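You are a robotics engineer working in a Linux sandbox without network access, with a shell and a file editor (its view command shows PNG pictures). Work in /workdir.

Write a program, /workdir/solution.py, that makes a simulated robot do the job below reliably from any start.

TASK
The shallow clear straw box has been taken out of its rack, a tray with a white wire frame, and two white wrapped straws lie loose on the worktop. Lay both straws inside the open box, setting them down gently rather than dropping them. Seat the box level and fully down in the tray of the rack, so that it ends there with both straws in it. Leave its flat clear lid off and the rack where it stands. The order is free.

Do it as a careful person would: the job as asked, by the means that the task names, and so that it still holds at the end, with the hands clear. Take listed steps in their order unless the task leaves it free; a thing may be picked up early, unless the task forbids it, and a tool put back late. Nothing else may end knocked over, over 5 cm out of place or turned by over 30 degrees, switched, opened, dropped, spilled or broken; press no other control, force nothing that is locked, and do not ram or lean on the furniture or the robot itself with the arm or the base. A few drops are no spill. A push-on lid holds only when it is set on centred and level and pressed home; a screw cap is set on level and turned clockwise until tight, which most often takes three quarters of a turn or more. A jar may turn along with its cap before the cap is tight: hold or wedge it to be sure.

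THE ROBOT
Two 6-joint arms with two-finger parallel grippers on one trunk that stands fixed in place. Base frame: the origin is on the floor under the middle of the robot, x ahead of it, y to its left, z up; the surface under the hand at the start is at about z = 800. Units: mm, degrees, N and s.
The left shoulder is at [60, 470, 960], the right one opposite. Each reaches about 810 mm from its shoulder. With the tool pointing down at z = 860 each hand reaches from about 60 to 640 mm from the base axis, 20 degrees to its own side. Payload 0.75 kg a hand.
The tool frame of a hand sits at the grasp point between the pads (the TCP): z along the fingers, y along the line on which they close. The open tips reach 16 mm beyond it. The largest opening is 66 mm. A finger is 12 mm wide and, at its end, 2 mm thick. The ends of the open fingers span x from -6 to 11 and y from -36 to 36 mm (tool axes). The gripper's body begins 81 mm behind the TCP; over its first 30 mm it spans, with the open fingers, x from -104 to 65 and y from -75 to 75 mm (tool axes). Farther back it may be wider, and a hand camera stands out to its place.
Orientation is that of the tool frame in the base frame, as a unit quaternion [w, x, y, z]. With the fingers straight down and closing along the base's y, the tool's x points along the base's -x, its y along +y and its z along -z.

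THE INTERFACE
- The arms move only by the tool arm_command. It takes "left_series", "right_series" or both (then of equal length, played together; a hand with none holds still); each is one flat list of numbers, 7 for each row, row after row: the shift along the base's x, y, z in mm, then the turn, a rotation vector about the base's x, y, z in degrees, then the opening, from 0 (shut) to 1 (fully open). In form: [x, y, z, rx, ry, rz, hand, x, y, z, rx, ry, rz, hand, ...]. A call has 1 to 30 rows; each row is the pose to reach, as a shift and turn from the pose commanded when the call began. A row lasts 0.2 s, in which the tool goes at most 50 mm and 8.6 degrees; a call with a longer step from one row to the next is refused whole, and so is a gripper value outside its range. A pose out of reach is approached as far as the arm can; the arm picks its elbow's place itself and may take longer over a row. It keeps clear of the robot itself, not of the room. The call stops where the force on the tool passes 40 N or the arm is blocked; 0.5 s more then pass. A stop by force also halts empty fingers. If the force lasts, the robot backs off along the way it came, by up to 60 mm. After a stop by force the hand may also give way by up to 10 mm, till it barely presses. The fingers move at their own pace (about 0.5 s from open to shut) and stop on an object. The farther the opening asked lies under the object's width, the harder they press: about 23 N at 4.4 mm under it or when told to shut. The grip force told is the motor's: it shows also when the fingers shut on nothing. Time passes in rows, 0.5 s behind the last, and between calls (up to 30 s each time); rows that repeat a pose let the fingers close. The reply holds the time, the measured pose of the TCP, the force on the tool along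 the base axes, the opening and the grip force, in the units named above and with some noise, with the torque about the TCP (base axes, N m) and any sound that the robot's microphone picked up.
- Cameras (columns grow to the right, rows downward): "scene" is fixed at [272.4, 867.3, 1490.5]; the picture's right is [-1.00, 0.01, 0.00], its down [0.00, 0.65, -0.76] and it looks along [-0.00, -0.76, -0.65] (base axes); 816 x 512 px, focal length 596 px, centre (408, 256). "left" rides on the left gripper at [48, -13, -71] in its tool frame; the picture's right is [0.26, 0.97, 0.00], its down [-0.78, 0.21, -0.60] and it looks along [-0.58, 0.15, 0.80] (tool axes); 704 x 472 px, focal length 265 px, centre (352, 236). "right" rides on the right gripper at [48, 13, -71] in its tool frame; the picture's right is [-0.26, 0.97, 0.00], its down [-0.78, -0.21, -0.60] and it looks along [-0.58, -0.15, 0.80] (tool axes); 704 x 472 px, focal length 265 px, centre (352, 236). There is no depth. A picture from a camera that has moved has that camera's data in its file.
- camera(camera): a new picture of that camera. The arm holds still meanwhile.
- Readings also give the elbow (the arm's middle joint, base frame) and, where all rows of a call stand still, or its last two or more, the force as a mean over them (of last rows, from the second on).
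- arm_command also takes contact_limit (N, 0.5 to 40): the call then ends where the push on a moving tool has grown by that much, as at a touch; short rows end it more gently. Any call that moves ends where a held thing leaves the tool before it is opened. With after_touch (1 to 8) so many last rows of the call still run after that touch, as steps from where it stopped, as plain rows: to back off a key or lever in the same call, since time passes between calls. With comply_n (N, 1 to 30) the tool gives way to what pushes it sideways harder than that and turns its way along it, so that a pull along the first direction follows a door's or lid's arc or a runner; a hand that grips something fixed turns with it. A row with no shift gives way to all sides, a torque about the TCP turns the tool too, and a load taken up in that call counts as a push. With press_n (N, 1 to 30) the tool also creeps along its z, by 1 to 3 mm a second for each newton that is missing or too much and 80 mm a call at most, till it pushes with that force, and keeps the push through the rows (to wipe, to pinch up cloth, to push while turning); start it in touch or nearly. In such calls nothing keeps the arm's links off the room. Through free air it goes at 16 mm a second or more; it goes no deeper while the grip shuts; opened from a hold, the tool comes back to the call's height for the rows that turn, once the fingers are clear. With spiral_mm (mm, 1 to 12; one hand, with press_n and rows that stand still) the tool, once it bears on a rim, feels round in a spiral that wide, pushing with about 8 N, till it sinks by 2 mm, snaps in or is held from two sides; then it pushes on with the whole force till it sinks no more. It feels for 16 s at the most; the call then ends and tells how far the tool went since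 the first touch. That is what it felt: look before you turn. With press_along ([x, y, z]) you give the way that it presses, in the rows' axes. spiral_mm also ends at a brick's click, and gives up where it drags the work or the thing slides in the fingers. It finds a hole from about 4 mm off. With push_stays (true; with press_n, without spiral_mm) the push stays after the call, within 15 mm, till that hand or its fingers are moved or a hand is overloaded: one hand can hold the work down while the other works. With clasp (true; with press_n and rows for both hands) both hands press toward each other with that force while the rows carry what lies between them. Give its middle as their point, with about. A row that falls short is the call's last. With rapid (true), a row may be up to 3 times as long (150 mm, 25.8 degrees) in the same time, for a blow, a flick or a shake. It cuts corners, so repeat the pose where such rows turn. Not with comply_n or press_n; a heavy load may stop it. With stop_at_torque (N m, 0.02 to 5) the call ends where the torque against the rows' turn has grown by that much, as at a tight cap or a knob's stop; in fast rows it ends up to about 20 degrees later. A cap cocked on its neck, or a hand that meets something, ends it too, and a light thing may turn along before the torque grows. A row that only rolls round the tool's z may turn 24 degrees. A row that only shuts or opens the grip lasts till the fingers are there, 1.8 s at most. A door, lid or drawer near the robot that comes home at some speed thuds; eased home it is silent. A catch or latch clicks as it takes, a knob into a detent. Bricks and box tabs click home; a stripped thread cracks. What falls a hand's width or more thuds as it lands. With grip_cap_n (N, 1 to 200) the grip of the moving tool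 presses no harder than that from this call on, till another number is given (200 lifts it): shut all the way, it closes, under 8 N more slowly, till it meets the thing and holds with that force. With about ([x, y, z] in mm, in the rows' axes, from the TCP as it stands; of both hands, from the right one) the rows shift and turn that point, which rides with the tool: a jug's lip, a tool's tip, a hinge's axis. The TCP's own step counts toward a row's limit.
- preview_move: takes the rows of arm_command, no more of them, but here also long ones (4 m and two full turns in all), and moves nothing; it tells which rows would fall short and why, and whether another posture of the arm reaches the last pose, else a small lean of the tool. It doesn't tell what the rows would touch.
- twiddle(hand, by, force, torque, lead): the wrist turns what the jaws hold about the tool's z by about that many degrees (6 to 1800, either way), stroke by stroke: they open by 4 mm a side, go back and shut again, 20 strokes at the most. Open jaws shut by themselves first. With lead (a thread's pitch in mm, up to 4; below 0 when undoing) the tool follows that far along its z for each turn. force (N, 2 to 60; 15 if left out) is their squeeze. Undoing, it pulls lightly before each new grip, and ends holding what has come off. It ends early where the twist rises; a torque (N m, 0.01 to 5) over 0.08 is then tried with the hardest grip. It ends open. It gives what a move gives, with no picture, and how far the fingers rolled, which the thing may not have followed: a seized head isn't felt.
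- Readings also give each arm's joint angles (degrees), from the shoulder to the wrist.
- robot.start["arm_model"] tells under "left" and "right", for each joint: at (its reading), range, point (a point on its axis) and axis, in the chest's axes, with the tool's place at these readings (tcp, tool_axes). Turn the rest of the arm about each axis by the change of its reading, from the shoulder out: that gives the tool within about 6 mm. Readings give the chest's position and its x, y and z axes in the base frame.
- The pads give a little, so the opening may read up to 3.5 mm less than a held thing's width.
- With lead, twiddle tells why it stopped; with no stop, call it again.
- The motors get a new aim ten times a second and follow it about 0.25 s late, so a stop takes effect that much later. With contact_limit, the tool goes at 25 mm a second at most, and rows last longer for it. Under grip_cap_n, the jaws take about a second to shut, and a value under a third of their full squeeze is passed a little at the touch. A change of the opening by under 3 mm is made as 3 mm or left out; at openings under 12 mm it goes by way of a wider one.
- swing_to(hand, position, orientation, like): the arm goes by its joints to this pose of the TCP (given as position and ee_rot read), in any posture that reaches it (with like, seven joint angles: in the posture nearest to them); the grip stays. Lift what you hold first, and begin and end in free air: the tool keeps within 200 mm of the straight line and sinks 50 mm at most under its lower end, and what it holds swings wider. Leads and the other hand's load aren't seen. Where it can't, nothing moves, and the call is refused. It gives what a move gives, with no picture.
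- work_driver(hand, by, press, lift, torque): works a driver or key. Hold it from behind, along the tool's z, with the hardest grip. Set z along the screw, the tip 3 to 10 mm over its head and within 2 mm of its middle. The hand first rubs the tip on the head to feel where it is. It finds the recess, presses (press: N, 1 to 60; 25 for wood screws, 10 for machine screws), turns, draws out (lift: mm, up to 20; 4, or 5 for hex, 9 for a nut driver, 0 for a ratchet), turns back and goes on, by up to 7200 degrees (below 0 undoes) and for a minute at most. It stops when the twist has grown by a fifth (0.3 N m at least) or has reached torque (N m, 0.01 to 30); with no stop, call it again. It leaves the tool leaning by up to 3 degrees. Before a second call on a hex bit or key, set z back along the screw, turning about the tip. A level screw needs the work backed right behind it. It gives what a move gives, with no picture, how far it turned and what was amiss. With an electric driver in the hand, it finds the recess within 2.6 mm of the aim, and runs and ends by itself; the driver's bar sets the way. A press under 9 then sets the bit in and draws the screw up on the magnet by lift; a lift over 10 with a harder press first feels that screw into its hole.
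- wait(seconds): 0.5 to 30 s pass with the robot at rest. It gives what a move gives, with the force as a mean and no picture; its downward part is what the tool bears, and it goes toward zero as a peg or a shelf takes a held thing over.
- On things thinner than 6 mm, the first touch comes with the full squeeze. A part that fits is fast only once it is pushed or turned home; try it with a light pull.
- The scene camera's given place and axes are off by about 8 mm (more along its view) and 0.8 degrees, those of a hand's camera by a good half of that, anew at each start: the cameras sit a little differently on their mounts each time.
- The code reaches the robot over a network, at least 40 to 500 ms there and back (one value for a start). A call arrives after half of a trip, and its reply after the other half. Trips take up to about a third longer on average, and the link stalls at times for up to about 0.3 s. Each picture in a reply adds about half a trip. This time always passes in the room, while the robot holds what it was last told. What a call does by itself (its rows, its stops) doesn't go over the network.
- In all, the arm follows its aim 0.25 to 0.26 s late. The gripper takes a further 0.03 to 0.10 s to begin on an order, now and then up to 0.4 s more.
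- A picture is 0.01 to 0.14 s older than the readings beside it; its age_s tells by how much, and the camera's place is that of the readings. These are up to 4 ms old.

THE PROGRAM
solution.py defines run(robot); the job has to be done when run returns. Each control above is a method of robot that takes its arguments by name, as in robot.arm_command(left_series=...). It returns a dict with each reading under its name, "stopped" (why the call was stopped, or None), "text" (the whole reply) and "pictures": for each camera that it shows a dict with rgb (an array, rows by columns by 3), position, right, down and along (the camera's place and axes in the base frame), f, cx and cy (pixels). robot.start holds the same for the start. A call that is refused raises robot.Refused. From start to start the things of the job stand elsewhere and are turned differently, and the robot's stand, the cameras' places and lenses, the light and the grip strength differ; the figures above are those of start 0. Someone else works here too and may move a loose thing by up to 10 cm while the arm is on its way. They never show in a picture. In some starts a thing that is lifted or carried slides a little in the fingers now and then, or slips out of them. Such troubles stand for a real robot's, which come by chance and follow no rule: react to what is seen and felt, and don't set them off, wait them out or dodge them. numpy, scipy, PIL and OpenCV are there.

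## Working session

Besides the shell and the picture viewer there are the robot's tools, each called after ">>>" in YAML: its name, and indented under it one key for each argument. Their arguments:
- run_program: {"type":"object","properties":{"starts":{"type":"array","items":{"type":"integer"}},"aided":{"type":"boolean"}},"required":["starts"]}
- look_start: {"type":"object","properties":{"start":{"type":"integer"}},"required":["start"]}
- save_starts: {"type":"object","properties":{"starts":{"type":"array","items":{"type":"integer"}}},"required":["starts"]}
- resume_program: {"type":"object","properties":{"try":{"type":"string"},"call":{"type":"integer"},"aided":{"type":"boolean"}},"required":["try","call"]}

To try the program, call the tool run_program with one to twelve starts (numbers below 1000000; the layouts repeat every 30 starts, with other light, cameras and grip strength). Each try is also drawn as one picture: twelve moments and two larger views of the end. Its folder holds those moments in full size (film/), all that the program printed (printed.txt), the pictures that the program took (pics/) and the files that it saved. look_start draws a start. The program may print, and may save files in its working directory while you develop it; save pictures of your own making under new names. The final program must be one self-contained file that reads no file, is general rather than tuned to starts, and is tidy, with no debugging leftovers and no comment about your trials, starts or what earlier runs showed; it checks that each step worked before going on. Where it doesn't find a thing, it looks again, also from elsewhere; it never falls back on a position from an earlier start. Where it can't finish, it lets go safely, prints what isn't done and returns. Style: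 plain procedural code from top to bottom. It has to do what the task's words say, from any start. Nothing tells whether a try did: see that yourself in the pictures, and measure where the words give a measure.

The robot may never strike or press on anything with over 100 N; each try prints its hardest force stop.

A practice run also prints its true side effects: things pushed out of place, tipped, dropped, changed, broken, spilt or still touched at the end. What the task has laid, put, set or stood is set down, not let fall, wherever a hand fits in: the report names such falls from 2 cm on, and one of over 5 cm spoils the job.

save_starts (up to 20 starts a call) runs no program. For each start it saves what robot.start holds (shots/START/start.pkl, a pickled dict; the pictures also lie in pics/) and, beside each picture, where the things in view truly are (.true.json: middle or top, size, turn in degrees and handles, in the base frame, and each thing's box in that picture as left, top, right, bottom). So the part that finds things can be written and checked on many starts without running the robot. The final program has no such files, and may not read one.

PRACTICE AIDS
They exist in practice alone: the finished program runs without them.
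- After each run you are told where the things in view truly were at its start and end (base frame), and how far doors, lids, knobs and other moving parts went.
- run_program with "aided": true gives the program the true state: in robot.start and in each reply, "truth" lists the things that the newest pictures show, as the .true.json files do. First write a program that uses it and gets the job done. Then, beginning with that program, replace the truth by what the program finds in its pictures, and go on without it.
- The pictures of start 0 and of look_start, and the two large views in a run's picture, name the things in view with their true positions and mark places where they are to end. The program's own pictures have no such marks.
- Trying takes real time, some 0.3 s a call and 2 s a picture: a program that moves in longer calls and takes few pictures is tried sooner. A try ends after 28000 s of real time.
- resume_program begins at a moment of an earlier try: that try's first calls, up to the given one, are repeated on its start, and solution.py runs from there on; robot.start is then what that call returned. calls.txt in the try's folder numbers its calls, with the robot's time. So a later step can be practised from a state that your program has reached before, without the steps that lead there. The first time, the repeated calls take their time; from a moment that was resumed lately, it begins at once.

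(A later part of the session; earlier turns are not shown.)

```bash
cd /workdir && cat src/b_vision.py
```

```text
# ---------------------------------------------------------------- edge models

def line(a, b, pieces, ridge=False, bulge=0.0, other=0.5, slop=0.4, chance=0.8, foot=(0, 0, 0)):
    """A straight edge as rows of: start, end, the step down to the foot that forms the outline on the
    camera's side, whether it is a thin bright ridge or a step, how far the outline bulges beyond the line,
    the weight of the unusual contrast, the slop in mm and the chance that a piece shows."""
    p = np.linspace(a, b, pieces + 1)
    return [np.r_[p[i], p[i + 1], foot, ridge, bulge, other, slop, chance] for i in range(pieces)]


def ring(hx, hy, radius, z, pieces, foot=(0, 0), **look):
    """A level rectangle with round corners; pieces counts long sides, short sides and corners."""
    rows = []
    for k in range(4):
        R = frame([0, 0, 0, 90 * k, 0, 0])[:3, :3]
        u, v = (hy, hx) if k % 2 else (hx, hy)
        rows += line(R @ [u, radius - v, z], R @ [u, v - radius, z], pieces[k % 2], foot=R @ [foot[0], 0, foot[1]], **look)
        rows += line(R @ [u - 0.09 * radius, v - 0.515 * radius, z], R @ [u - 0.515 * radius, v - 0.09 * radius, z],
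                     pieces[2], foot=R @ [0.7 * foot[0], 0.7 * foot[0], foot[1]], **look)
    return rows


def rod(a, b, pieces, radius):
    look = dict(bulge=radius, other=0.7, slop=0.3, chance=0.65)
    return line(a, b, pieces, **look) + line(b, a, pieces, **look)


def edge_models():
    box = ring(58.6, 87.7, 11.2, 39.1, (6, 4, 1), ridge=True, other=0.4, slop=0.35, chance=0.7)
    box += ring(60, 89, 12.2, 39.5, (4, 3, 0), foot=(-0.4, -35.7), other=0.6, slop=1.0, chance=0.5)
    box += ring(54.2, 83.3, 12, 4.0, (4, 3, 0), ridge=True, other=0.2, slop=0.7, chance=0.35)
    rack = ring(77, 100, 23.2, 18.7, (6, 4, 1), foot=(-5.4, -15.7), bulge=1.2, other=0.6)
    rack += rod((-69, -15, 30), (-69, -15, 190), 3, 3) + rod((-69, 85, 30), (-69, 85, 190), 3, 3)
    rack += rod((-69, -48, 200.6), (-69, 118, 200.6), 4, 3.7)
    for y, radius in ((-64.3, 3.7), (-15, 3.2), (36, 3.2), (85, 3.2), (137, 3.7)):
        rack += rod((-50, y, 200), (-13, y, 202.7), 1, radius)
    straw, fingers = [], []
    for side in (1, -1):
        look = dict(bulge=2.1, other=0.4, chance=0.9)
        straw += line((3.5 * side, -73.7 * side, 4.2), (3.5 * side, 73.7 * side, 4.2), 4, slop=0.6, **look)
        straw += line((4 * side, 76.7 * side, 4.2), (-4 * side, 76.7 * side, 4.2), 1, **look)
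        for x, y in ((3.5, 57.5), (-3.5, 69.5)):        # a dark band lies near one of the ends
            straw += line((x * side, y * side, 6), (-x * side, y * side, 6), 1, other=0.1, slop=0.6, chance=0.4)
        for a, b, pieces in (((-14.5, 47.46, 14), (-8.27, 35.97, -15), 5), ((-6.5, 33, -15.65), (0.9, 33, -15.65), 2),
                             ((1.9, 33.2, -15), (19.17, 37.75, 35), 6)):
            ends = np.array([a, b]) * [1, side, 1]
            fingers += line(*ends[::side], pieces, other=0.15, slop=0.08)
    return {"box": np.array(box), "rack": np.array(rack), "straw": np.array(straw),
            "left": np.array(fingers), "right": np.array(fingers)}


EDGES = edge_models()
CONVINCING = {"rack": 90, "box": 60, "straw": 22, "fingers": 45}    # log odds that a fit needs to stand alone
RIDGE, BULGE, OTHER, SLOP, CHANCE = range(9, 14)


def outline(T, edges, use_foot=None):
    """The ends of a model's edges in a camera's frame, and which of them lie at the foot."""
    top = edges[:, :6].reshape(-1, 2, 3)
    top, foot = carry(T, top), carry(T, top + edges[:, None, 6:9])
    if use_foot is None:
        use_foot = np.sum(np.cross(top[:, 0], top[:, 1]) * foot[:, 0], 1) > 1e-3
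    ends = np.where(use_foot[:, None, None], foot, top)
    outward = np.cross(ends[:, 0], ends[:, 1])
    return ends + (outward * (edges[:, BULGE] / norm(outward, axis=1))[:, None])[:, None], use_foot


# ---------------------------------------------------------------- fitting a model to a picture

def pixels(view, points):
    return view.centre + view.f * points[..., :2] / np.maximum(points[..., 2:], 3)


def make_view(s, camera, picture):
    """A grey picture in which the robot is blanked out."""
    grey = picture["rgb"].astype(np.float32) @ np.float32([0.33, 0.42, 0.25])
    view = SimpleNamespace(camera=camera, f=picture["f"], centre=np.array([picture["cx"], picture["cy"]]) - 0.5, whole=grey)
    view.grain = 5 * np.percentile(np.abs(np.diff(cv2.GaussianBlur(grey, (0, 0), 0.9), axis=0)), 35)
    to_camera = inv(camera_frame(s, camera, s.x))
    hidden = np.zeros(grey.shape, np.uint8)
    for hand in HANDS:
        opening = s.reply[f"{hand}_opening"]
        frames = links(hand, joints(hand, place(s, hand)))
        if hand == camera:
            finger = ([(-8.3, 3, -TIP), (2, 0, -TIP), (-8.3, 0, -TIP), (26, 6, 55), (-20, 24, 40), (26, 60, 55)],
                      [(-24, 6, 35), (-25, 40, 35), (20, 6, 55), (-20, 6, 58), (-25, 52, 58), (-15, 8, 18), (-15, 20, 18)])
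            bodies = [(2, (np.array(part) + [0, opening / 2, 0]) * [1, side, 1]) for part in finger for side in (1, -1)]
        else:
            bodies = [(link, corners(np.subtract(low, radius), np.add(high, radius)))
                      for link, low, high, radius in arm_shapes(opening)]
        for link, points in bodies:
            points = carry(to_camera @ frames[link], points)
            if points[:, 2].max() > 3:
                cv2.fillConvexPoly(hidden, cv2.convexHull(pixels(view, points).astype(np.int32)), 1)
    view.grey = np.where(cv2.dilate(hidden, np.ones((5, 5), np.uint8)), np.float32("nan"), grey)
    return view


def taken_by_others(s, view, name, x):
    """A mask of what the other things account for in a view: their edges, and the whole of a straw."""
    taken = np.zeros_like(view.grey)
    if name in HANDS or name in STRAWS and s.held.get(name) in HANDS:
        return taken
    to_camera = inv(camera_frame(s, view.camera, x))
    for other in s.known - s.amiss - {name}:
        T, edges = to_camera @ place(s, other, x), EDGES[kind(other)]
        ends = np.vstack([outline(T, edges)[0], outline(T, edges, np.zeros(len(edges), bool))[0]])
        ends = np.round(pixels(view, ends[ends[..., 2].min(1) > 15])).astype(np.int32)
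        cv2.polylines(taken, list(ends), False, 1, 3)
        if other in STRAWS and len(ends):
            cv2.fillConvexPoly(taken, cv2.convexHull(ends.reshape(-1, 2)), 1)
    return taken


def edge_peaks(view, grey, taken, ends, normal, edges, scale, reach):
    """For each piece of edge: the offsets of likely edges across it, how much each stands out among its
    neighbours, and whether the piece itself is in plain view."""
    step, most, window = 0.5, 10, max(reach, 20)
    offsets = np.arange(-window - 10, window + 10.1, step)
    along = np.linspace(ends[:, 0], ends[:, 1], 25, axis=1)[:, 1::2]
    grid = (along[:, :, None] + normal[:, None, None] * offsets[:, None]).astype(np.float32).reshape(-1, len(offsets), 2)
    profiles, taken = (cv2.remap(image, grid, None, cv2.INTER_LINEAR, borderValue=np.nan).reshape(len(ends), 12, -1).mean(1)
                       for image in (grey, taken))
    rises = ndimage.gaussian_filter1d(profiles, 0.9 / step, order=1, axis=1, truncate=3) * 2.3 / step
    noise = view.grain / np.sqrt(np.clip(norm(ends[:, 1] - ends[:, 0], axis=1) / 3, 1, 12)) + 0.25
    found, gain, seen = np.zeros((len(ends), most)), np.zeros((len(ends), most)), np.zeros(len(ends), bool)
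    for i, (rise, edge) in enumerate(zip(rises, edges)):
        if edge[RIDGE]:
            half = np.clip(scale[i], 1.1, 6)
            up, down = np.interp(offsets - half, offsets, rise), -np.interp(offsets + half, offsets, rise)
            strength = np.maximum(up + down, -edge[OTHER] * (up + down)) / 2 - 0.15 * np.abs(up - down)
        else:
            strength = np.maximum(rise, -edge[OTHER] * rise)
        plain = np.isfinite(strength) & (np.abs(offsets) <= window) & (taken[i] < 0.7)
        seen[i] = plain[np.abs(offsets) <= 1].all()
        r = np.where(plain, strength / noise[i], np.inf)
        k = 1 + np.flatnonzero((r[1:-1] > r[:-2]) & (r[1:-1] >= r[2:]) & plain[1:-1] & (r[1:-1] > 1))
        rivals = np.sum(np.minimum(r[k] / r[k, None], 1)**3, 1) - 1
        rarity = 1 / (0.2 / r[k]**2 + 0.004 + rivals / max(plain.sum() * step, 20))
        best = np.argsort(-rarity * (np.abs(offsets[k]) <= reach))[:most]
        k = k[best]
        found[i, :len(k)] = offsets[k] + step / 2 * (r[k - 1] - r[k + 1]) / (r[k - 1] - 2 * r[k] + r[k + 1])
        gain[i, :len(k)] = rarity[best] * edge[CHANCE] / (1 - edge[CHANCE])
    return found, gain, seen


def pair_up(J, found, gain, mean, cov, sigma, beam):
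    """Beam search for the likeliest choice of one peak, or none, for each piece of edge."""
    mean, cov, score, picks = mean[None], cov[None], np.zeros(1), np.full((1, len(J)), -1)
    for i in np.argsort(-np.log1p(gain.max(1)) * np.random.default_rng(beam).uniform(0.3, 1, len(J))):
        lever = cov @ J[i]
        variance = lever @ J[i] + sigma[i]**2
        miss = found[i] - (mean @ J[i])[:, None]
        like = gain[i] * np.exp(-0.5 * miss**2 / variance[:, None]) / np.sqrt(2 * np.pi * variance)[:, None]
        like = np.c_[like, np.ones(len(like))]
        settled = (variance < 2 * sigma[i]**2 + 0.5)[:, None]
        like = np.where(settled, (like == like.max(1, keepdims=True)) * like.sum(1, keepdims=True), like)
        total = (score[:, None] + np.log(like + 1e-300)).ravel()
        kept = np.argsort(-total)[:beam]
        kept = kept[total[kept] > total[kept[0]] - 25]
        parent, peak = np.divmod(kept, like.shape[1])
        peak[peak == found.shape[1]] = -1
        pull = lever[parent] * ((peak >= 0) / variance[parent])[:, None]
        mean, cov = mean[parent] + pull * miss[parent, peak, None], cov[parent] - pull[:, :, None] * lever[parent, None]
        score, picks = total[kept], picks[parent]
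        picks[:, i] = peak
    return mean[0], picks[0]


def fit(s, view, name, x, P, near=False):
    """Fit a thing's edges, or the open fingers', to a view; near says that the guess is right to a few pixels.
    Gives the log odds of the fit, the share of the model in plain view and, if the fit is clear,
    the camera that saw it and the state that follows from it."""
    def sight(states):
        return inv(camera_frame(s, view.camera, states)) @ place(s, name, states)

    edges, unit = EDGES[kind(name)], np.eye(6)
    grey = 60 * np.log(view.whole + 30) if name in HANDS else view.grey
    root, back = np.linalg.cholesky(P), inv(sight(x))
    basis = root @ np.linalg.svd(slopes(lambda y: pose_of(back @ sight(y)), x) @ root, full_matrices=False)[2].T
    z, info = np.zeros(6), 0 * unit
    for turn in range(4):
        sights = sight(x + np.vstack([z, z + 1e-3 * unit]) @ basis.T)
        ends, use_foot = outline(sights[0], edges)
        uv = pixels(view, ends)
        length = norm(uv[:, 1] - uv[:, 0], axis=1)
        use = (ends[..., 2].min(1) > 15) & (length > 2.5) & np.all(np.abs(uv.mean(1) - view.centre) < view.centre + 10, 1)
        if use.sum() < 4:
            return SimpleNamespace(score=0.0, share=0.0, by=set(), x=x, P=P)
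        uv, middle = uv[use], uv[use].mean(1)
        normal = (uv[:, 1] - uv[:, 0])[:, ::-1] * [1, -1] / length[use, None]
        J = np.stack([np.sum((pixels(view, outline(T, edges, use_foot)[0][use]).mean(1) - middle) * normal, 1) / 1e-3
                      for T in sights[1:]], 1)
        cov = inv(unit + (near * J.T @ J / (1.5 * len(J)) if turn == 0 else info / (400 if turn == 1 else 40)))
        spread = np.sqrt(np.sum(J @ cov * J, 1))
        scale = np.hypot(view.f, np.sum((middle - view.centre) * normal, 1)) / ends[use, :, 2].mean(1)
        if turn < 2:
            taken = taken_by_others(s, view, name, x + basis @ z)
        found, gain, seen = edge_peaks(view, grey, taken, uv, normal, edges[use], scale, int(np.clip(3 * spread.max(), 6, 60)))
        sigma = np.sqrt(0.25**2 + (edges[use, SLOP] * scale * (1 + use_foot[use]))**2 + (0.09 * spread)**2)
        step, picks = pair_up(J, found, gain, -cov @ z, cov, sigma, 600 if turn == 0 else 100)
        offset = found[np.arange(len(J)), picks]
        for _ in range(4):
            weight = (picks >= 0) / (sigma**2 + (offset - J @ step)**2 / 4)
            info = J.T @ (J * weight[:, None])
            step = np.linalg.solve(unit + info, J.T @ (weight * offset) - z)
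        z = z + step
    like = np.sum(gain * np.exp(-0.5 * ((found - (J @ step)[:, None]) / sigma[:, None])**2), 1) / (2.5 * sigma)
    score = np.sum(seen * np.log((1 - edges[use, CHANCE]) * (1 + like))) - z @ z / 2 - np.linalg.slogdet(unit + info)[1] / 2
    if score < 8:
        return SimpleNamespace(score=score, share=seen.sum() / len(edges), by=set(), x=x, P=P)
    return SimpleNamespace(score=score, share=seen.sum() / len(edges), by={view.camera}, x=x + basis @ z,
                           P=P - basis @ (unit - inv(unit + info / 3)) @ basis.T)


# ---------------------------------------------------------------- seeking a thing

def sweep(s, view, name, area):
    """The most promising places (x, y, yaw) of a thing that lies on the worktop, within an area."""
    hx, hy, height = OUTLINE[kind(name)]
    cell = 1.87
    nx, ny = round(hx / cell), round(hy / cell)
    middle = area.mean(0)
    to_camera = inv(camera_frame(s, view.camera, s.x))
    lens = np.array([[view.f, 0, view.centre[0]], [0, view.f, view.centre[1]], [0, 0, 1]])
    blur = np.clip(0.4 * cell * view.f / norm(to_camera @ [*middle, TABLE, 1]), 0.5, 2)
    images = cv2.merge([cv2.GaussianBlur(view.grey, (0, 0), blur), cv2.dilate(taken_by_others(s, view, name, s.x), np.ones((3, 3)))])
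    found = []
    for yaw in np.arange(0, 180, 2.5):
        T = frame([*middle, TABLE + height, yaw, 0, 0])
        size = ((np.abs(T[:2, :2].T) @ (area[1] - middle) + [hx, hy]) / cell).astype(int) + 6
        cells = np.array([[cell, 0, -cell * size[0]], [0, cell, -cell * size[1]], [0, 0, 0], [0, 0, 1]])
        flat, taken = cv2.split(cv2.warpPerspective(images, lens @ (to_camera @ T @ cells)[:3], tuple(2 * size + 1),
                                                    flags=cv2.INTER_LINEAR | cv2.WARP_INVERSE_MAP, borderValue=(np.nan, 0)))
        total = 0
        for axis, half, length in ((1, nx, ny), (0, ny, nx)):
            along = lambda n: (1, n) if axis else (n, 1)
            rise = np.gradient(flat, axis=axis)
            plain = cv2.blur((np.isfinite(rise) & (taken < 0.5)).astype(np.float32), along(5)) > 0.3
            rise = np.abs(cv2.blur(np.nan_to_num(rise), along(min(9, 2 * length - 1))))
            rise /= rise + 2 * cv2.blur(rise, (15, 15)) + 0.2 * view.grain + 0.2
            rise = cv2.dilate(np.where(plain, rise, np.float32(0.2)), np.ones(along(3)))
            side = np.log(cv2.blur(rise, along(2 * int(0.85 * length) + 1)) + 0.05) * np.sqrt(length)
            total = total + np.roll(side, half, axis) + np.roll(side, -half, axis)
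        v, u = np.nonzero(total == cv2.dilate(total, np.ones((7, 7))))
        spots = (T @ cells @ [u, v, np.ones(len(u))])[:2].T
        within = np.all((spots > area[0]) & (spots < area[1]), 1)
        found.append(np.c_[total[v, u], spots, np.full(len(u), yaw)][within])
    found, best = np.vstack(found), []
    while len(found) and len(best) < 6:
        _, x, y, yaw = found[found[:, 0].argmax()]
        best.append((x, y, yaw))
        found = found[(np.hypot(found[:, 1] - x, found[:, 2] - y) > 15) | (np.abs(wrap(found[:, 3] - yaw, 180)) > 10)]
    return best


def support(s, name, spot):
    """The height of what a thing lies on at a spot: the worktop, the tray's floor or the box's."""
    height = TABLE
    for under, floor in (("rack", TRAY_FLOOR), ("box", BOX_FLOOR)):
        if under in s.known and THINGS.index(under) < THINGS.index(name):
            T = place(s, under)
            x, y = (inv(T) @ [*spot[:2], T[2, 3], 1])[:2]
            if np.all(np.abs([x, y]) < OUTLINE[under][:2]):
                height = T[2] @ [x, y, floor, 1]
    return height


def rests(s, name, T):
    """Whether a thing at the frame T is borne on all sides and cuts into nothing."""
    half = np.array(OUTLINE[kind(name)][:2])
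    feet = carry(T, corners([*(3.5 - half), 0], [*(half - 3.5), 0]))
    points = [[[*foot[:2], support(s, name, foot)] for foot in feet]]
    for under in s.known.intersection(THINGS[:THINGS.index(name)] + STRAWS * (name in STRAWS)) - {name}:
        points.append(carry(place(s, under), rim_beads(*OUTLINE[kind(under)])))
    local = carry(inv(T), np.vstack(points))
    beyond = np.max(np.abs(local[:, :2]) - half, 1)
    bearing = local[(beyond < 6) & (local[:, 2] > -5), :2]
    return not np.any(local[beyond < -2, 2] > 7) and np.all(np.any(bearing < 0, 0) & np.any(bearing > 0, 0))


def fit_all(s, pairs, first):
    """Carry a fit on through pairs of a view and a thing, adding up the scores."""
    for view, name in pairs:
        more = fit(s, view, name, first.x, first.P)
        first = SimpleNamespace(score=first.score + more.score, share=max(first.share, more.share), by=first.by | more.by,
                                x=more.x, P=more.P)
    return first


def pairs_for(s, views, name):
    """Each view with a thing, and with what lies in it."""
    return [(view, part) for view in views for part in THINGS if part == name or part in s.known and s.held.get(part) == name]


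def track(s, views, name):
    """Fit a thing near where it is believed to be. Each pair in turn leads the way, and the best outcome counts."""
    pairs, nothing = pairs_for(s, views, name), SimpleNamespace(score=0.0, share=0.0, by=set(), x=s.x, P=s.P)
    return max((fit_all(s, pairs[k:] + pairs[:k], nothing) for k in range(len(pairs))), key=lambda f: f.score)


def seek(s, views, name):
    """Fits of a thing at its most promising poses: around its last place if that is known, else anywhere.
    A thing that has been handled may also lean on a rim."""
    area, last = WORKTOP, pose_of(place(s, name))
    if name in s.known:
        area = np.clip(last[:2] + [[-130], [130]], *WORKTOP)
    to_holder = inv(place(s, s.held[name])) if name in s.held else np.eye(4)
    lies = [(0, [30, 30, 0.5, 20, 0.4, 0.4], 0)]
    if name in s.handled:
        lies.append((8, [30, 30, 8, 20, 5, 5], 20) if name == "box" else (20, [30, 30, 15, 20, 1, 10], 10))
    likenesses = {"rack": poses(0, 0, 0, [0, 180], 0, 0), "box": np.zeros((1, 6)), "straw": poses(0, [0, -19, 19], 0, 0, 0, 0)}
    fits = []
    for view in views:
        tried = []
        guesses = [(*spot, True) for spot in sweep(s, view, name, area)] + [(*last[[0, 1, 3]], False)] * (name in s.handled)
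        for x, y, yaw, near in guesses:
            for rise, sigma, handicap in lies:
                guess = frame([x, y, support(s, name, (x, y)) + rise, last[3] + wrap(yaw - last[3], 180), 0, 0])
                for pose in pose_of(to_holder @ guess @ frame(likenesses[kind(name)])):
                    tried.append(fit(s, view, name, *reset(s.x, s.P, name, pose, sigma), near))
                    tried[-1].score -= handicap
        others = [pair for pair in pairs_for(s, views, name) if not (pair[0] is view and pair[1] == name)]
        fits += [fit_all(s, others, f) for f in sorted(tried, key=lambda f: -f.score)[:4] if f.by]
    return [f for f in fits if rests(s, name, place(s, name, f.x))]


def register(s, view, names):
    """Fit a hand's picture to things that the scene camera has just seen, beginning with each in turn.
    The belief about the arm is begun anew if that explains the picture much better."""
    def explain(first_x, first_P):
        best = 20, first_x, first_P
        for k in range(len(names)):
            total, x, P = 0, first_x, first_P
            for name in names[k:] + names[:k]:
                f = fit(s, view, name, x, P)
                if not f.by and total == 0:
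                    break
                total, x, P = total + max(f.score, 0), f.x, f.P
            best = max(best, (total, x, P), key=lambda tried: tried[0])
        return best

    hand = view.camera
    x, P = reset(s.x, s.P, hand, 0, np.zeros_like(s.x[AT[hand]]))
    P[AT[hand], AT[hand]] = s.first_P[AT[hand], AT[hand]]
    kept, anew = explain(s.x, s.P), explain(x, P)
    _, s.x, s.P = anew if anew[0] > 1.3 * kept[0] + 25 else kept


def update(s, views, names, hunt, thorough):
    """Fit these things to the views, and seek those in hunt afresh; if thorough, also those that are in view
    but don't fit. Gives the cameras that saw each thing."""
    seen, scores = {}, {}
    s.amiss = set()
    for name in [name for name in names if name in s.known]:
        f, enough = track(s, views, name), CONVINCING[kind(name)]
        scores[name] = f.score
        if f.by and f.score > enough * min(f.share, 0.5):
            s.x, s.P, seen[name] = f.x, f.P, f.by
        if f.share > 0.6 and f.score < enough:
            s.amiss.add(name)
    for name in names:
        if (name in hunt or thorough and name in s.amiss) and not carried(s, name):
            f = max(seek(s, views, name), key=lambda f: f.score, default=None)
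            if f and f.score > max(CONVINCING[kind(name)], scores.get(name, 0) + 8):
                s.x, s.P, seen[name] = f.x, f.P, f.by
                s.known.add(name)
        if name in seen:
            s.amiss.discard(name)
    return seen


def fit_fingers(s, hand, picture):
    """Learn from the open fingers in a hand's picture how the camera sits on the hand."""
    if s.reply[f"{hand}_opening"] > OPEN - 1:
        fingers = fit(s, make_view(s, hand, picture), hand, s.x, s.P)
        if fingers.score > CONVINCING["fingers"]:
            s.x, s.P = fingers.x, fingers.P


def look(s, hands, hunt=()):
    """Take pictures with the scene camera and those of these hands, and bring the belief up to date.
    Gives the cameras that saw each thing."""
    views = []
    for camera in ("scene", *hands):
        picture = s.robot.camera(camera=camera)["pictures"][camera]
        if camera in HANDS:
            s.q[camera] = joints(camera, given_frame(picture) @ inv(s.mount[camera]))
            fit_fingers(s, camera, picture)
        views.append(make_view(s, camera, picture))
    for name in s.known:
        doubt(s, name, [0.4, 0.4, 0, 0.2, 0, 0])
    seen = update(s, views[:1], [name for name in THINGS if not carried(s, name)], set(hunt) - s.known, False)
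    for view in views[1:]:
        register(s, view, list(seen))
    return update(s, views, THINGS, hunt, True)
```

```bash
cd /workdir && cat dev/hooks.py && cat dev/build.sh && cat dev/sub.py && ls runs | tail -8 && ls runs/061_start1 runs/061_start1/film && sed -n '/#125/,$p' runs/061_start1/trace.txt | cut -c1-220 | head -90
```

```text
# ================================================================ development hooks
import pickle, time, copy
np.set_printoptions(suppress=True, linewidth=200, precision=1)
_LOG=[];_T={'truth':{}};_OUT=open('trace.txt','w')
def _p(*a):
    print(*a,file=_OUT,flush=True)
def _wrap(name,after):
    f=globals()[name]
    def g(*a,**k):
        t=time.process_time()
        try: r=f(*a,**k)
        except Exception as e:
            _p('   !',name,repr(e)[:200]);raise
        after(r,time.process_time()-t,*a,**k);return r
    globals()[name]=g
def _state(s):
    return {k:copy.deepcopy(v) for k,v in vars(s).items() if k not in('robot','reply')}|{'reply':{k:v for k,v in s.reply.items() if k not in('pictures',)}}
def _true(name,truth,est):
    out=[]
    for t in truth or []:
        k={'wrapped straw':'straw','clear straw box':'box'}.get(t['name'],'rack' if t['name']=='cup rack' and 'top' in t else None)
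        if k==kind(name):
            c=np.array(t.get('centre',t.get('top')),float);h={'straw':3,'box':20,'rack':4}[k]
            m=carry(frame(est),np.array([[0,0,h]]))[0]
            out.append(np.r_[m-c,wrap(est[3]-t['yaw'],360 if k=='rack' else 180),t.get('tilt',0)])
    return min(out,key=lambda e:norm(e[:4])) if out else None
class _Robot:
    def __init__(self,r): self.r=r;self.start=r.start;self.Refused=r.Refused;self.pics={};self.n=0
    def camera(self,camera):
        r=self.r.camera(camera=camera);self.n+=1;self.pics[camera]=r['pictures'][camera]
        if r.get('truth'): _T['truth']=_T.get('now',[])+r['truth'];_T['now']=_T['truth']
        return r
    def swing_to(self,**k):
        self.n+=1;return self.r.swing_to(**k)
    def arm_command(self,**k):
        self.n+=1;return self.r.arm_command(**k)
_look=look;_track=track;_seek=seek
def track(s,views,name):
    r=_track(s,views,name);_T.setdefault('fits',{}).setdefault(name,[]).append('t%d/%.1f'%(r.score,r.share));return r
def seek(s,views,name):
    r=_seek(s,views,name);b=sorted(r,key=lambda f:-f.score);out=[]
    for f in b:
        if all(norm(place(s,name,f.x)[:3,3]-place(s,name,g.x)[:3,3])>4 or abs(wrap(f.x[AT[name]][3]-g.x[AT[name]][3]))>5 for g in out): out.append(f)
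    _T.setdefault('fits',{}).setdefault(name,[]).append('['+' '.join('%d'%f.score for f in out[:3])+']');return r
def look(s,hands,hunt=()):
    cameras=['scene',*hands]
    before=_state(s);_T['now']=[];_T['fits']={};t=time.process_time()
    seen=_look(s,hands,hunt)
    _p('#%d LOOK %d'%(s.robot.n,len(_LOG)),cameras,'hunt',list(hunt),'%.1fs'%(time.process_time()-t))
    for n in THINGS:
        if n in s.known:
            p=pose_of(place(s,n));e=_true(n,_T['truth'],p)
            _p('     %-6s'%n[:6],''.join(c[0] if c in seen.get(n,()) else '-' for c in ('scene','left','right')),p,s.held.get(n,''),' '.join(_T['fits'].get(n,[])),'' if e is None else 'ERR %s'%e)
        elif n in _T['fits']: _p('     %-6s'%n[:6],'unknown',' '.join(_T['fits'][n]))
    pics={c:{k:(cv2.imencode('.png',v[...,::-1])[1] if k=='rgb' else v) for k,v in s.robot.pics[c].items()} for c in cameras}
    _LOG.append(dict(before=before,after=_state(s),pics=pics,cameras=list(cameras),hunt=list(hunt),seen=seen,truth=_T['truth'],n=s.robot.n))
    return seen
def _moved(r,t,s,hand,way,pace=22):
    g=unwound(hand,np.array(way)[-1]);_p('#%d move'%s.robot.n,hand[0],g,'err',hand_pose(s,hand)-g,'F',s.reply[hand+'_ft_force'],'op',s.reply[hand+'_opening'],s.reply[hand+'_grasp_force'],'t',s.reply['clock'])
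_wrap('move',_moved)
_wrap('fingers',lambda r,t,s,hand,opening:_p('#%d fingers'%s.robot.n,hand[0],opening,'->',s.reply[hand+'_opening'],s.reply[hand+'_grasp_force'],hand_pose(s,hand)))
_wrap('choose',lambda r,t,s,name,*a:_p('CHOOSE',name,None if r is None else ('%.1f'%r[0],r[1],pose_of(inv(r[2])),pose_of(a[1][r[3]])),'%.1fs'%t))
_wrap('route',lambda r,t,s,hand,*a:_p('   route',hand[0],'least %.2f'%r[1],'%.1fs'%t) if r[1]<.8 else None)
_wrap('pinch',lambda r,t,s,hand:_p('#%d pinch'%s.robot.n,'%.2f'%s.opening[hand],'->',s.reply[hand+'_opening'],s.reply[hand+'_grasp_force'],hand_pose(s,hand)))
_register=register
def register(s,view,names):
    h=view.camera;a=pose_of(place(s,h));v=np.trace(s.P[AT[h],AT[h]]);_register(s,view,names);d=wrap(pose_of(place(s,h))-a)
    for k in _T['fits'].values():
        if k[-1]!='|': k.append('|')
    if norm(d[:3])>3 or norm(d[3:])>1.5 or np.trace(s.P[AT[h],AT[h]])>v+.01: _p('   register',h,d,'ANEW' if np.trace(s.P[AT[h],AT[h]])>v+.01 else '')
_wrap('swing',lambda r,t,s,hand,pose:_moved(r,t,s,hand,[pose]))
_touch=touch_down
def touch_down(s,hand,pose):
    k=len(_SENT);r=_touch(s,hand,pose)
    _p('#%d touch'%s.robot.n,hand[0],pose,r,'z',np.array([x['z1']-pose[2] for x in _SENT[k:]]),'Fz',np.array([x['F'][2] for x in _SENT[k:]]),'err',hand_pose(s,hand)-unwound(hand,pose))
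    return r
_SENT=[];_send=send
def send(s,hand,commands,openings):
    rec=dict(hand=hand,q0=s.q[hand].copy(),c0=s.command[hand].copy(),commands=np.array(commands),held=dict(s.held),t0=s.reply['clock'],z=hand_pose(s,hand)[2])
    try: _send(s,hand,commands,openings)
    finally:
        rec.update(q=s.q[hand].copy(),t=s.reply['clock'],stopped=s.reply.get('stopped'),z1=hand_pose(s,hand)[2],F=s.reply[hand+'_ft_force']);_SENT.append(rec)
        if len(openings)>1: _p('   jaws',np.round(openings,2).tolist(),s.reply[hand+'_opening'],s.reply[hand+'_grasp_force'],'%.1fs'%(rec['t']-rec['t0']))
_run=run
def run(robot):
    try: _run(_Robot(robot))
    finally: pickle.dump(_LOG,open('looks.pkl','wb'));pickle.dump(_SENT,open('sent.pkl','wb'))
#!/bin/bash
cd /workdir
cat src/a_head.py src/b_vision.py src/c_plan.py src/d_move.py src/e_job.py > dev/clean.py
if [ "$1" = dev ]; then cat dev/clean.py dev/hooks.py > solution.py; else cp dev/clean.py solution.py; fi
python -m py_compile solution.py && wc -l solution.py
A,B,C,D,E,H=['/workdir/'+f for f in ('src/a_head.py','src/b_vision.py','src/c_plan.py','src/d_move.py','src/e_job.py','dev/hooks.py')]
def sub(path, old, new, count=1):
    t=open(path).read()
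    assert t.count(old)>=1,(path,old)
    open(path,'w').write(t.replace(old,new,count))
def between(path,a,b,new):
    t=open(path).read();i=t.index(a);j=t.index(b,i) if b else len(t)
    open(path,'w').write(t[:i]+new+t[j:])
059_start19
060_start0
061_start0
061_start1
061_start20
061_start4
061_start5
061_start7
runs/061_start1:
calls.txt
film
film.png
looks.pkl
pics
printed.txt
sent.pkl
solution.py
trace.txt

runs/061_start1/film:
00_0s.png
01_41s.png
02_81s.png
03_113s.png
04_155s.png
05_210s.png
06_265s.png
07_331s.png
08_413s.png
09_456s.png
10_499s.png
11_529s.png
#125 move r [436.4 -11.6 873.4   1.5 -14.8  -0.2] err [-0.2  0.5 -1.  -0.   0.   0.1] F [8.5, 11.8, 1.0] op 66.0 0.0 t 271.5
#127 LOOK 12 ['scene', 'right'] hunt ['box'] 2.8s
     rack   s-- [ 426.5 -230.8  800.2  -96.1    0.1   -0.1]  t160/1.0 | t167/1.0 ERR [ 1.6 -0.8  0.2 -0.1  0. ]
     box    s-r [436.4 -70.5 800.1 -88.6  -0.2  -0.2]  t104/0.7 | t161/0.7 [82 59 -1] ERR [ 1.5 -0.4  0.1  0.4  0. ]
     first  s-r [ 435.3  -80.6  804.3 -108.7    1.2   -0.2] box t24/0.4 | t38/0.4 ERR [ 1.3 -0.6  0.3  0.3  0. ]
     second s-r [436.1 -62.4 804.1  71.2  -0.4   0. ] box t28/0.5 | t45/0.5 ERR [ 1.1 -0.4  0.1  0.2  0. ]
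#128 fingers r 28 -> 28.1 0.1 [436.  -12.1 870.7   1.6 -14.6  -0.1]
#129 move r [436.5 -11.6 858.2   1.4 -14.8  -0.2] err [ 0.6 -0.2  0.2 -0.2 -0.   0.1] F [-2.7, -1.9, -1.8] op 28.1 0.1 t 277.7
#130 move r [436.5 -11.6 835.4   1.4 -14.8  -0.2] err [ 0.4 -0.2 -0.5 -0.1  0.1 -0. ] F [4.4, 5.7, -0.4] op 28.1 0.0 t 279.9
#131 fingers r 0 -> 2.3 21.2 [437.  -11.6 834.6   1.4 -14.7  -0.1]
#132 move r [437.  -11.6 868.6   1.4 -14.7  -0.1] err [-0.8 -0.5 -2.5  0.   0.2 -0.2] F [-7.2, -9.0, -4.0] op 2.3 21.2 t 284.6
   ! move Setback('the right arm was stopped: stopped in row 9 (right hand): the held thing left the tool; the commanded pose is now the measured one')
#134 fingers r 16 -> 16.1 0.1 [312.   12.  867.8  18.5 -15.2   0.1]
#135 move r [312.   12.  880.   18.5 -15.2   0.1] err [-0.4 -0.6 -5.5 -0.2  0.3 -0.3] F [-0.7, -1.2, -3.9] op 16.1 0.1 t 291.7
#136 move r [311.6  11.4 874.5  18.3 -14.9  -0.2] err [-0.1 -0.3  0.2 -0.1  0.  -0.1] F [-1.2, -3.5, -3.2] op 16.1 0.1 t 292.5
#137 move r [ 230. -400. 1090.   55.  -15.    0.] err [-0.5 -0.8  0.2 -0.2 -0.2 -0.2] F [2.8, 2.9, 0.3] op 16.1 0.2 t 298.5
#138 fingers r 66.0 -> 65.5 0.0 [ 229.  -401.3 1090.2   55.   -15.    -0.1]
#141 LOOK 13 ['scene', 'left', 'right'] hunt ['rack', 'box', 'first straw', 'second straw'] 15.9s
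     rack   slr [ 426.3 -230.3  800.1  -96.2    0.1   -0.1]  t171/1.0 | t422/1.0 [402 169 38] ERR [ 1.3 -0.3  0.1 -0.2  0. ]
     box    slr [352.3 -51.4 800.4 -75.9  -0.7   0.4]  [87 78 64] | t139/1.0 [133 103 51] ERR [-1.9 -1.2  0.4  0.1  0. ]
     first  s-r [292.5 -57.3 804.  -93.5  -0.1   0.2] box t8/1.0 | t0/0.0 [22 10] ERR [-59.5 -13.3   0.    3.5   0. ]
     second s-r [353.1 -42.3 803.9  82.9   0.1  -0.2] box t10/1.0 | t0/0.0 [27 21 10] ERR [ 1.1  1.7 -0.1 -0.1  0. ]
CHOOSE first straw ('3.8', 'right', array([ 0. ,  3. , 15.7, 90. , -0. ,  0. ]), array([355.6, -64.9, 804.6, -95.9,  -0.6,   0.6])) 1.0s
#142 move r [289.4 -51.8 953.6 -31.8   7.6   0. ] err [ 2.1 -0.9  1.4  0.1 -0.   0. ] F [-0.2, 0.4, -0.6] op 65.5 0.1 t 322.4
#144 LOOK 14 ['scene', 'right'] hunt ['first straw'] 3.1s
     rack   s-r [ 426.4 -230.4  800.2  -96.1    0.1   -0.1]  t154/1.0 | t238/1.0 ERR [ 1.4 -0.4  0.2 -0.1  0. ]
     box    s-r [352.5 -51.2 800.5 -75.9  -0.7   0.5]  t81/1.0 | t192/1.0 ERR [-1.7 -1.   0.5  0.1  0. ]
     first  s-r [356.7 -62.9 804.2 -95.9   0.   -0.3]  t15/0.9 | t32/1.0 [56] ERR [ 0.7 -0.9  0.2  0.1  0. ]
     second s-r [352.6 -43.4 802.8  83.4   0.1  -0.8] box t25/0.9 | t67/1.0 ERR [ 0.6  0.6 -1.2  0.4  0. ]
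#145 move r [ 230. -400. 1090.   55.  -15.    0.] err [ 0.7 -0.2  0.6  0.2 -0.5 -0.2] F [-2.6, 2.5, -3.0] op 65.5 0.0 t 330.9
#148 LOOK 15 ['scene', 'left', 'right'] hunt ['rack', 'box', 'first straw', 'second straw'] 15.4s
     rack   slr [ 426.2 -230.2  800.1  -96.3    0.1   -0. ]  t170/1.0 | t427/1.0 [407 47 21] ERR [ 1.2 -0.2  0.1 -0.3  0. ]
     box    slr [352.6 -51.1 800.4 -76.2  -0.4   0.4]  t104/1.0 | t219/1.0 [219 133 61] ERR [-1.6 -1.   0.4 -0.2  0. ]
     first  s-r [356.6 -62.6 804.9 -96.1   0.   -0.2] box t20/0.9 | t31/0.9 [21 -1] ERR [ 0.6 -0.6  0.9 -0.1  0. ]
     second s-r [352.9 -43.2 802.8  82.6  -0.2  -0.8] box t18/0.9 | t38/0.9 [27] ERR [ 0.8  0.7 -1.2 -0.4  0. ]
   route r least 0.32 0.8s
   route r least 0.32 0.8s
CHOOSE box ('5.1', 'right', array([ 29.5, -87.7,  34. ,  -0. ,  15. ,   0. ]), array([ 425.9, -233.2,  804.1,  -96.3,    0.1,   -0. ])) 1.7s
#149 move r [ 309.7  -67.1 1005.8  -76.1   14.6    0.5] err [ 0.4  0.1 -0.9 -0.2 -0.  -0.1] F [-1.1, -1.1, -3.1] op 65.5 0.0 t 354.4
#151 LOOK 16 ['scene', 'right'] hunt ['box'] 4.2s
     rack   s-r [ 426.3 -230.4  800.1  -96.2    0.1   -0. ]  t168/1.0 | t246/1.0 ERR [ 1.3 -0.4  0.1 -0.2  0. ]
     box    s-r [353.5 -50.8 800.6 -75.7  -0.3   0.5]  t109/1.0 | t300/1.0 [288 14] ERR [-0.7 -0.7  0.6  0.3  0. ]
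     first  s-r [356.5 -62.7 804.9 -96.1   0.   -0.3] box t19/0.9 | t45/0.9 ERR [ 0.5 -0.7  0.9 -0.1  0. ]
     second s-r [352.4 -43.8 802.4  83.2  -0.5  -0.8] box t22/0.9 | t73/1.0 ERR [ 0.4  0.2 -1.6  0.2  0. ]
#152 move r [ 275.5 -100.8  872.   -75.6   14.7    0.5] err [-0.4 -0.1  0.5  0.  -0.1  0. ] F [-5.3, -6.5, -2.9] op 65.5 0.0 t 362.7
#154 LOOK 17 ['scene', 'right'] hunt ['box'] 3.8s
     rack   s-r [ 426.3 -230.2  800.1  -96.3    0.    -0. ]  t158/0.9 | t196/0.9 ERR [ 1.3 -0.2  0.1 -0.3  0. ]
     box    s-r [353.7 -50.8 800.9 -75.6  -0.2   0.4]  t118/0.9 | t200/0.9 [191 63 43] ERR [-0.5 -0.8  0.9  0.4  0. ]
     first  s-r [356.5 -62.8 804.3 -95.9   0.1  -0.5] box t28/0.9 | t58/0.9 ERR [ 0.5 -0.8  0.3  0.1  0. ]
     second s-r [352.6 -43.9 802.7  83.4  -0.7  -0.8] box t27/0.9 | t57/0.9 ERR [ 0.5  0.1 -1.3  0.4  0. ]
#155 fingers r 28 -> 27.6 0.1 [ 274.8 -101.   872.7  -75.3   14.7    0.9]
#156 move r [ 275.8 -101.1  857.2  -75.5   14.8    0.4] err [-0.3  0.1  0.1  0.1  0.1 -0. ] F [-2.6, -3.7, -1.8] op 27.6 0.0 t 369.8
#157 move r [ 275.8 -101.1  834.4  -75.5   14.8    0.4] err [-0.  -0.7 -0.9  0.2 -0.1 -0.2] F [-0.3, 0.5, -1.3] op 27.6 0.1 t 372.0
#158 fingers r 0 -> 2.3 20.9 [ 275.7 -101.4  833.7  -75.2   14.7    0.4]
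#159 move r [ 275.7 -101.4  867.7  -75.2   14.7    0.4] err [ 0.7  0.1 -2.2 -0.3 -0.1 -0.1] F [3.3, 4.3, -2.7] op 2.3 21.2 t 376.7
   route r least 0.32 0.8s
   ! move Setback('the right arm was stopped: stopped in row 1 (right hand): the held thing left the tool; the commanded pose is now the measured one')
#162 fingers r 16 -> 16.1 0.1 [ 329.7 -253.6  871.7  -97.6   14.9   -0.6]
#163 move r [ 329.7 -253.6  880.   -97.6   14.9   -0.6] err [-0.8 -0.3 -1.5 -0.1 -0.2 -0.4] F [3.0, 2.1, 0.8] op 16.1 0.1 t 388.2
#164 move r [ 328.8 -254.   878.5  -97.7   14.8   -0.9] err [ 0.1  0.1  0.1 -0.  -0.   0. ] F [0.4, 1.3, -3.1] op 16.1 0.1 t 389.0
   route r least 0.70 0.7s
#165 move r [ 230. -400. 1090.   55.  -15.    0.] err [-0.8  0.3  1.6 -0.  -0.1 -0.1] F [1.6, 2.1, 3.2] op 16.1 0.1 t 396.3
#166 fingers r 66.0 -> 65.5 0.1 [ 229.5 -399.5 1091.7   54.9  -15.1   -0.2]
#169 LOOK 18 ['scene', 'left', 'right'] hunt ['rack', 'box', 'first straw', 'second straw'] 14.7s
     rack   slr [ 543.1 -362.6  799.9  -22.2   -0.3   -0.5]  t-12/1.0 | t-46/1.0 [98 85 23] ERR [20.1 44.4 -0.1 -0.2  0. ]
     box    slr [ 412.7 -241.3  800.  -115.9    0.2    0.1]  [] | [202 20 0] ERR [1.6 0.6 0.  0.1 0. ]
     first  s-r [ 403.  -259.6  802.9 -150.4    0.4   -0.9] box t4/1.0 | t44/0.7 [25 20] ERR [-10.    0.4  -1.1 -14.4   0. ]
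     second s-r [ 414.6 -247.4  801.7   28.5   -0.9   -0.2] box t19/1.0 | t64/0.8 [47 33 32] ERR [ -5.5  -2.4  -2.3 -14.5   0. ]
CHOOSE box None 0.0s
CHOOSE box None 0.2s
#172 LOOK 19 ['scene', 'left', 'right'] hunt ['rack', 'box', 'first straw', 'second straw'] 14.4s
     rack   slr [ 524.5 -406.6  800.5  -22.2   -0.    -0. ]  t68/0.9 | t117/0.9 [305 158 98] ERR [ 1.5  0.4  0.5 -0.2  0. ]
     box    s-r [ 411.7 -241.3  799.5 -116.2    0.1    0.1]  t149/0.9 | t232/0.9 [206 -19 -21] ERR [ 0.7  0.7 -0.5 -0.2  0. ]
     first  s-r [ 422.1 -244.2  803.9 -136.5   -0.2    0.2] box t9/0.8 | t11/0.9 [54 47 36] ERR [ 2.1  0.8 -0.1  0.5  0. ]
     second slr [ 541.6 -123.7  799.1   -0.5    0.1   -0.7] box t15/0.9 | t0/0.9 [36 34 21] ERR [121.6 121.4  -4.9 -43.5   0. ]
CHOOSE second straw None 0.1s
#175 LOOK 20 ['scene', 'left', 'right'] hunt ['rack', 'box', 'first straw', 'second straw'] 14.3s
     rack   slr [ 524.5 -406.7  800.5  -22.1   -0.1   -0. ]  t182/1.0 | t334/1.0 [315 150 83] ERR [ 1.5  0.3  0.5 -0.1  0. ]
     box    slr [ 411.6 -241.5  799.4 -116.     0.1    0.1]  t173/1.0 | t284/1.0 [267 5] ERR [ 0.5  0.5 -0.6 -0.   0. ]
     first  s-r [ 422.1 -244.4  804.  -136.4   -0.4    0.3] box t34/0.9 | t63/0.9 [49 48] ERR [ 2.1  0.6 -0.   0.6  0. ]
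     second -lr [ 640.  -107.7  800.1    0.3   -0.1    0. ]  t9/1.0 | t36/1.0 [52 52 48] ERR [220.  137.3  -3.9 -42.7   0. ]
CHOOSE second straw None 0.1s
#178 LOOK 21 ['scene', 'left', 'right'] hunt ['rack', 'box', 'first straw', 'second straw'] 13.5s
     rack   slr [ 524.2 -406.9  800.3  -22.1   -0.    -0.1]  t183/1.0 | t336/1.0 [316 159 89] ERR [ 1.2  0.1  0.3 -0.1  0. ]
     box    slr [ 411.3 -241.5  799.4 -116.1    0.1    0. ]  t171/1.0 | t284/1.0 [266] ERR [ 0.3  0.5 -0.6 -0.1  0. ]
     first  s-r [ 421.9 -244.4  804.  -136.4   -0.6    0.3] box t34/0.9 | t63/0.9 [49 47 44] ERR [ 1.9  0.7 -0.   0.6  0. ]
     second slr [ 638.9 -150.4  800.7   -0.3   -0.2   -0.3]  t11/0.6 | t74/0.6 [66 60 58] ERR [218.9  94.6  -3.3 -43.3   0. ]
CHOOSE second straw None 0.1s
#181 LOOK 22 ['scene', 'left', 'right'] hunt ['rack', 'box', 'first straw', 'second straw'] 13.9s
     rack   slr [ 524.1 -407.1  800.2  -22.1   -0.    -0.1]  t183/1.0 | t338/1.0 [318 165 92] ERR [ 1.1 -0.1  0.2 -0.1  0. ]
```

View /workdir/runs/061_start1/film.png

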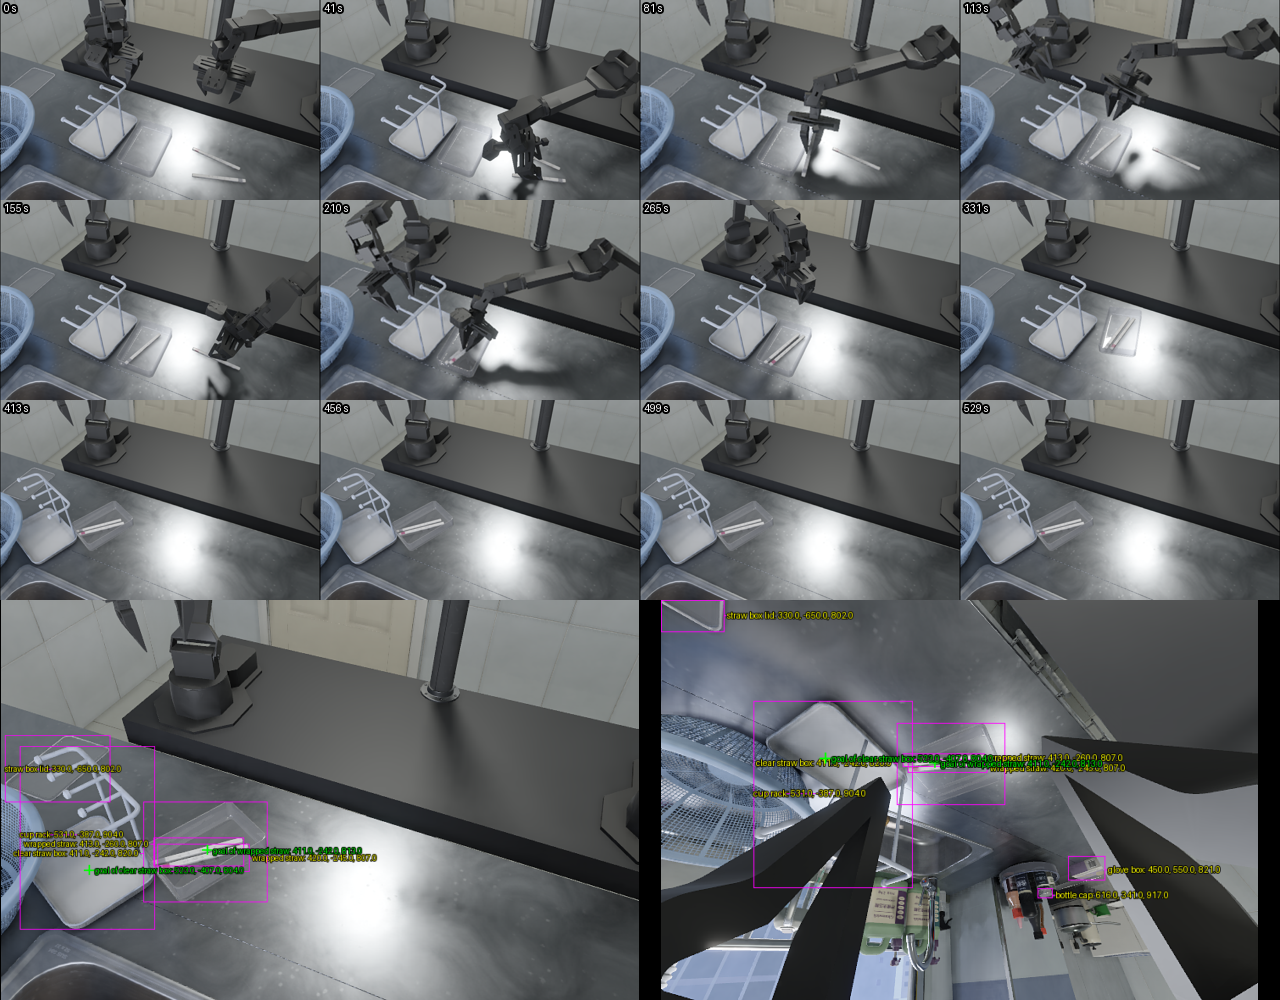

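```bash
cd /workdir && sed -n '128,168p' runs/061_start1/calls.txt | cut -c1-200; cat runs/061_start1/printed.txt | head -30; cat dev/ptbase.py | tail -60
```

```text
128 275.7 s arm_command
129 277.7 s arm_command
130 279.9 s arm_command
131 281.9 s arm_command
132 284.6 s arm_command
133 288.3 s arm_command
134 289.5 s arm_command
135 291.7 s arm_command
136 292.5 s swing_to
137 298.5 s arm_command
138 299.9 s arm_command
139 300.0 s camera
140 300.1 s camera
141 300.2 s camera
142 322.4 s arm_command
143 322.5 s camera
144 322.6 s camera
145 330.9 s arm_command
146 331.0 s camera
147 331.1 s camera
148 331.2 s camera
149 354.4 s arm_command
150 354.4 s camera
151 354.6 s camera
152 362.7 s arm_command
153 362.8 s camera
154 362.9 s camera
155 367.9 s arm_command
156 369.8 s arm_command
157 372.0 s arm_command
158 374.0 s arm_command
159 376.7 s arm_command
160 384.0 s arm_command
161 385.3 s arm_command
162 386.5 s arm_command
163 388.2 s arm_command
164 389.0 s swing_to
165 396.3 s arm_command
166 397.9 s arm_command
167 398.0 s camera
168 398.1 s camera
Setback: the right arm was stopped: stopped in row 9 (right hand): the held thing left the tool; the commanded pose is now the measured one
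Setback: the first straw is no longer where it was
Setback: the right arm was stopped: stopped in row 1 (right hand): the held thing left the tool; the commanded pose is now the measured one
Setback: there is no way to take the box where it belongs
Setback: there is no way to take the second straw where it belongs
Setback: there is no way to take the second straw where it belongs
Setback: there is no way to take the second straw where it belongs
Setback: there is no way to take the second straw where it belongs
Setback: there is no way to take the second straw where it belongs
Setback: there is no way to take the second straw where it belongs
Setback: there is no way to take the second straw where it belongs
Not done: second straw, box
    """Close the fingers on a straw, which a full grip would crush. The jaws move by whole millimetres, and squeeze
    on if they stay over half a millimetre wider than asked: so they are sent just under the straw's width,
    and then asked for nearly that width."""
    width = 2 * OUTLINE["straw"][0] - 0.1
    for _ in range(4):
        fingers(s, hand, width + 7)
        stop = width - 1.2 + (s.reply[f"{hand}_opening"] - width + 1.21) % 1
        send(s, hand, [s.command[hand]] * 2, [stop + 0.3, np.clip(width - 0.2, stop + 0.3, stop + 0.75)])
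        if s.reply[f"{hand}_grasp_force"] > 1.6:
            return
        width = min(width, s.reply[f"{hand}_opening"])


def travel(s, hand, goal, load=None):
    """Move a hand to a pose along a clear way."""
    start = hand_pose(s, hand)
    grip = frame(s.x[AT[load]]) if load else None
    opening = s.reply[f"{hand}_opening"]
    at_ends = room(s, hand, np.array([start, goal]), opening, load, grip)
    for wanted in (0.5, 0.35, 0.2, 0.1):
        way, least, _ = route(s, hand, start, goal, opening, load, grip)
        if least > min(wanted, at_ends[0] - 0.05, max(at_ends[1] - 0.05, 0.1)):
            return move(s, hand, way, pace=22 if least > 0.7 else 12)
    raise Setback(f"there is no clear way for the {hand} hand")


def park(s, hand):
    """Take a hand out of the way, to where its camera overlooks the worktop."""
    side = 1 if hand == "left" else -1
    pose = np.array([230, 400 * side, 1090, -55 * side, -15, 0])
    if distance(pose, hand_pose(s, hand)) > 30:
        travel(s, hand, pose)
    if s.opening[hand] < OPEN:
        fingers(s, hand, OPEN)


def rise(s, hand, height):
    """Lift a hand straight up, or as near to that as there is room for."""
    start = hand_pose(s, hand)
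    ends = start + [[x, y, z, 0, 0, 0] for z in (height, 0.7 * height) for x in (0, -8, 8) for y in (0, -8, 8)]
    free = room(s, hand, ends, s.reply[f"{hand}_opening"])
    move(s, hand, [ends[np.argmax(np.minimum(free, 0.5))]], pace=10)



import time
def go(robot,ops,wig=0,**k): return robot.arm_command(left_series=[v for i,op in enumerate(ops) for v in [0,0,wig*((len(ops)-1-i)%2),0,0,0,op/66]],**k)
def prepare(robot,lift=1.5):
    st=robot.start
    s=SimpleNamespace(robot=robot,reply=st,x=np.zeros(ENDS[-1]),P=np.eye(ENDS[-1]),held={},q={},command={},trim={},opening={})
    for h in HANDS: s.q[h]=joints(h,read_frame(st,h));s.trim[h]=np.zeros((2,6));s.opening[h]=30;s.command[h]=command_for(s,h,s.q[h])
    p0=hand_pose(s,'left')
    for i in range(5):
        move(s,'left',[p0+[0,0,lift+.5*i,0,0,0]],pace=10)
        if hand_pose(s,'left')[2]>p0[2]+lift-.7: break
    print('lifted',i,np.round(hand_pose(s,'left')-p0,1));return s
def gauge(robot):
    R=[go(robot,[op]*2)['left_opening'] for op in (30,25,20)]
    return np.angle(np.sum(np.exp(2j*np.pi*np.array(R))))/(2*np.pi),R
def O(u): return min(u,2*u-10)
```

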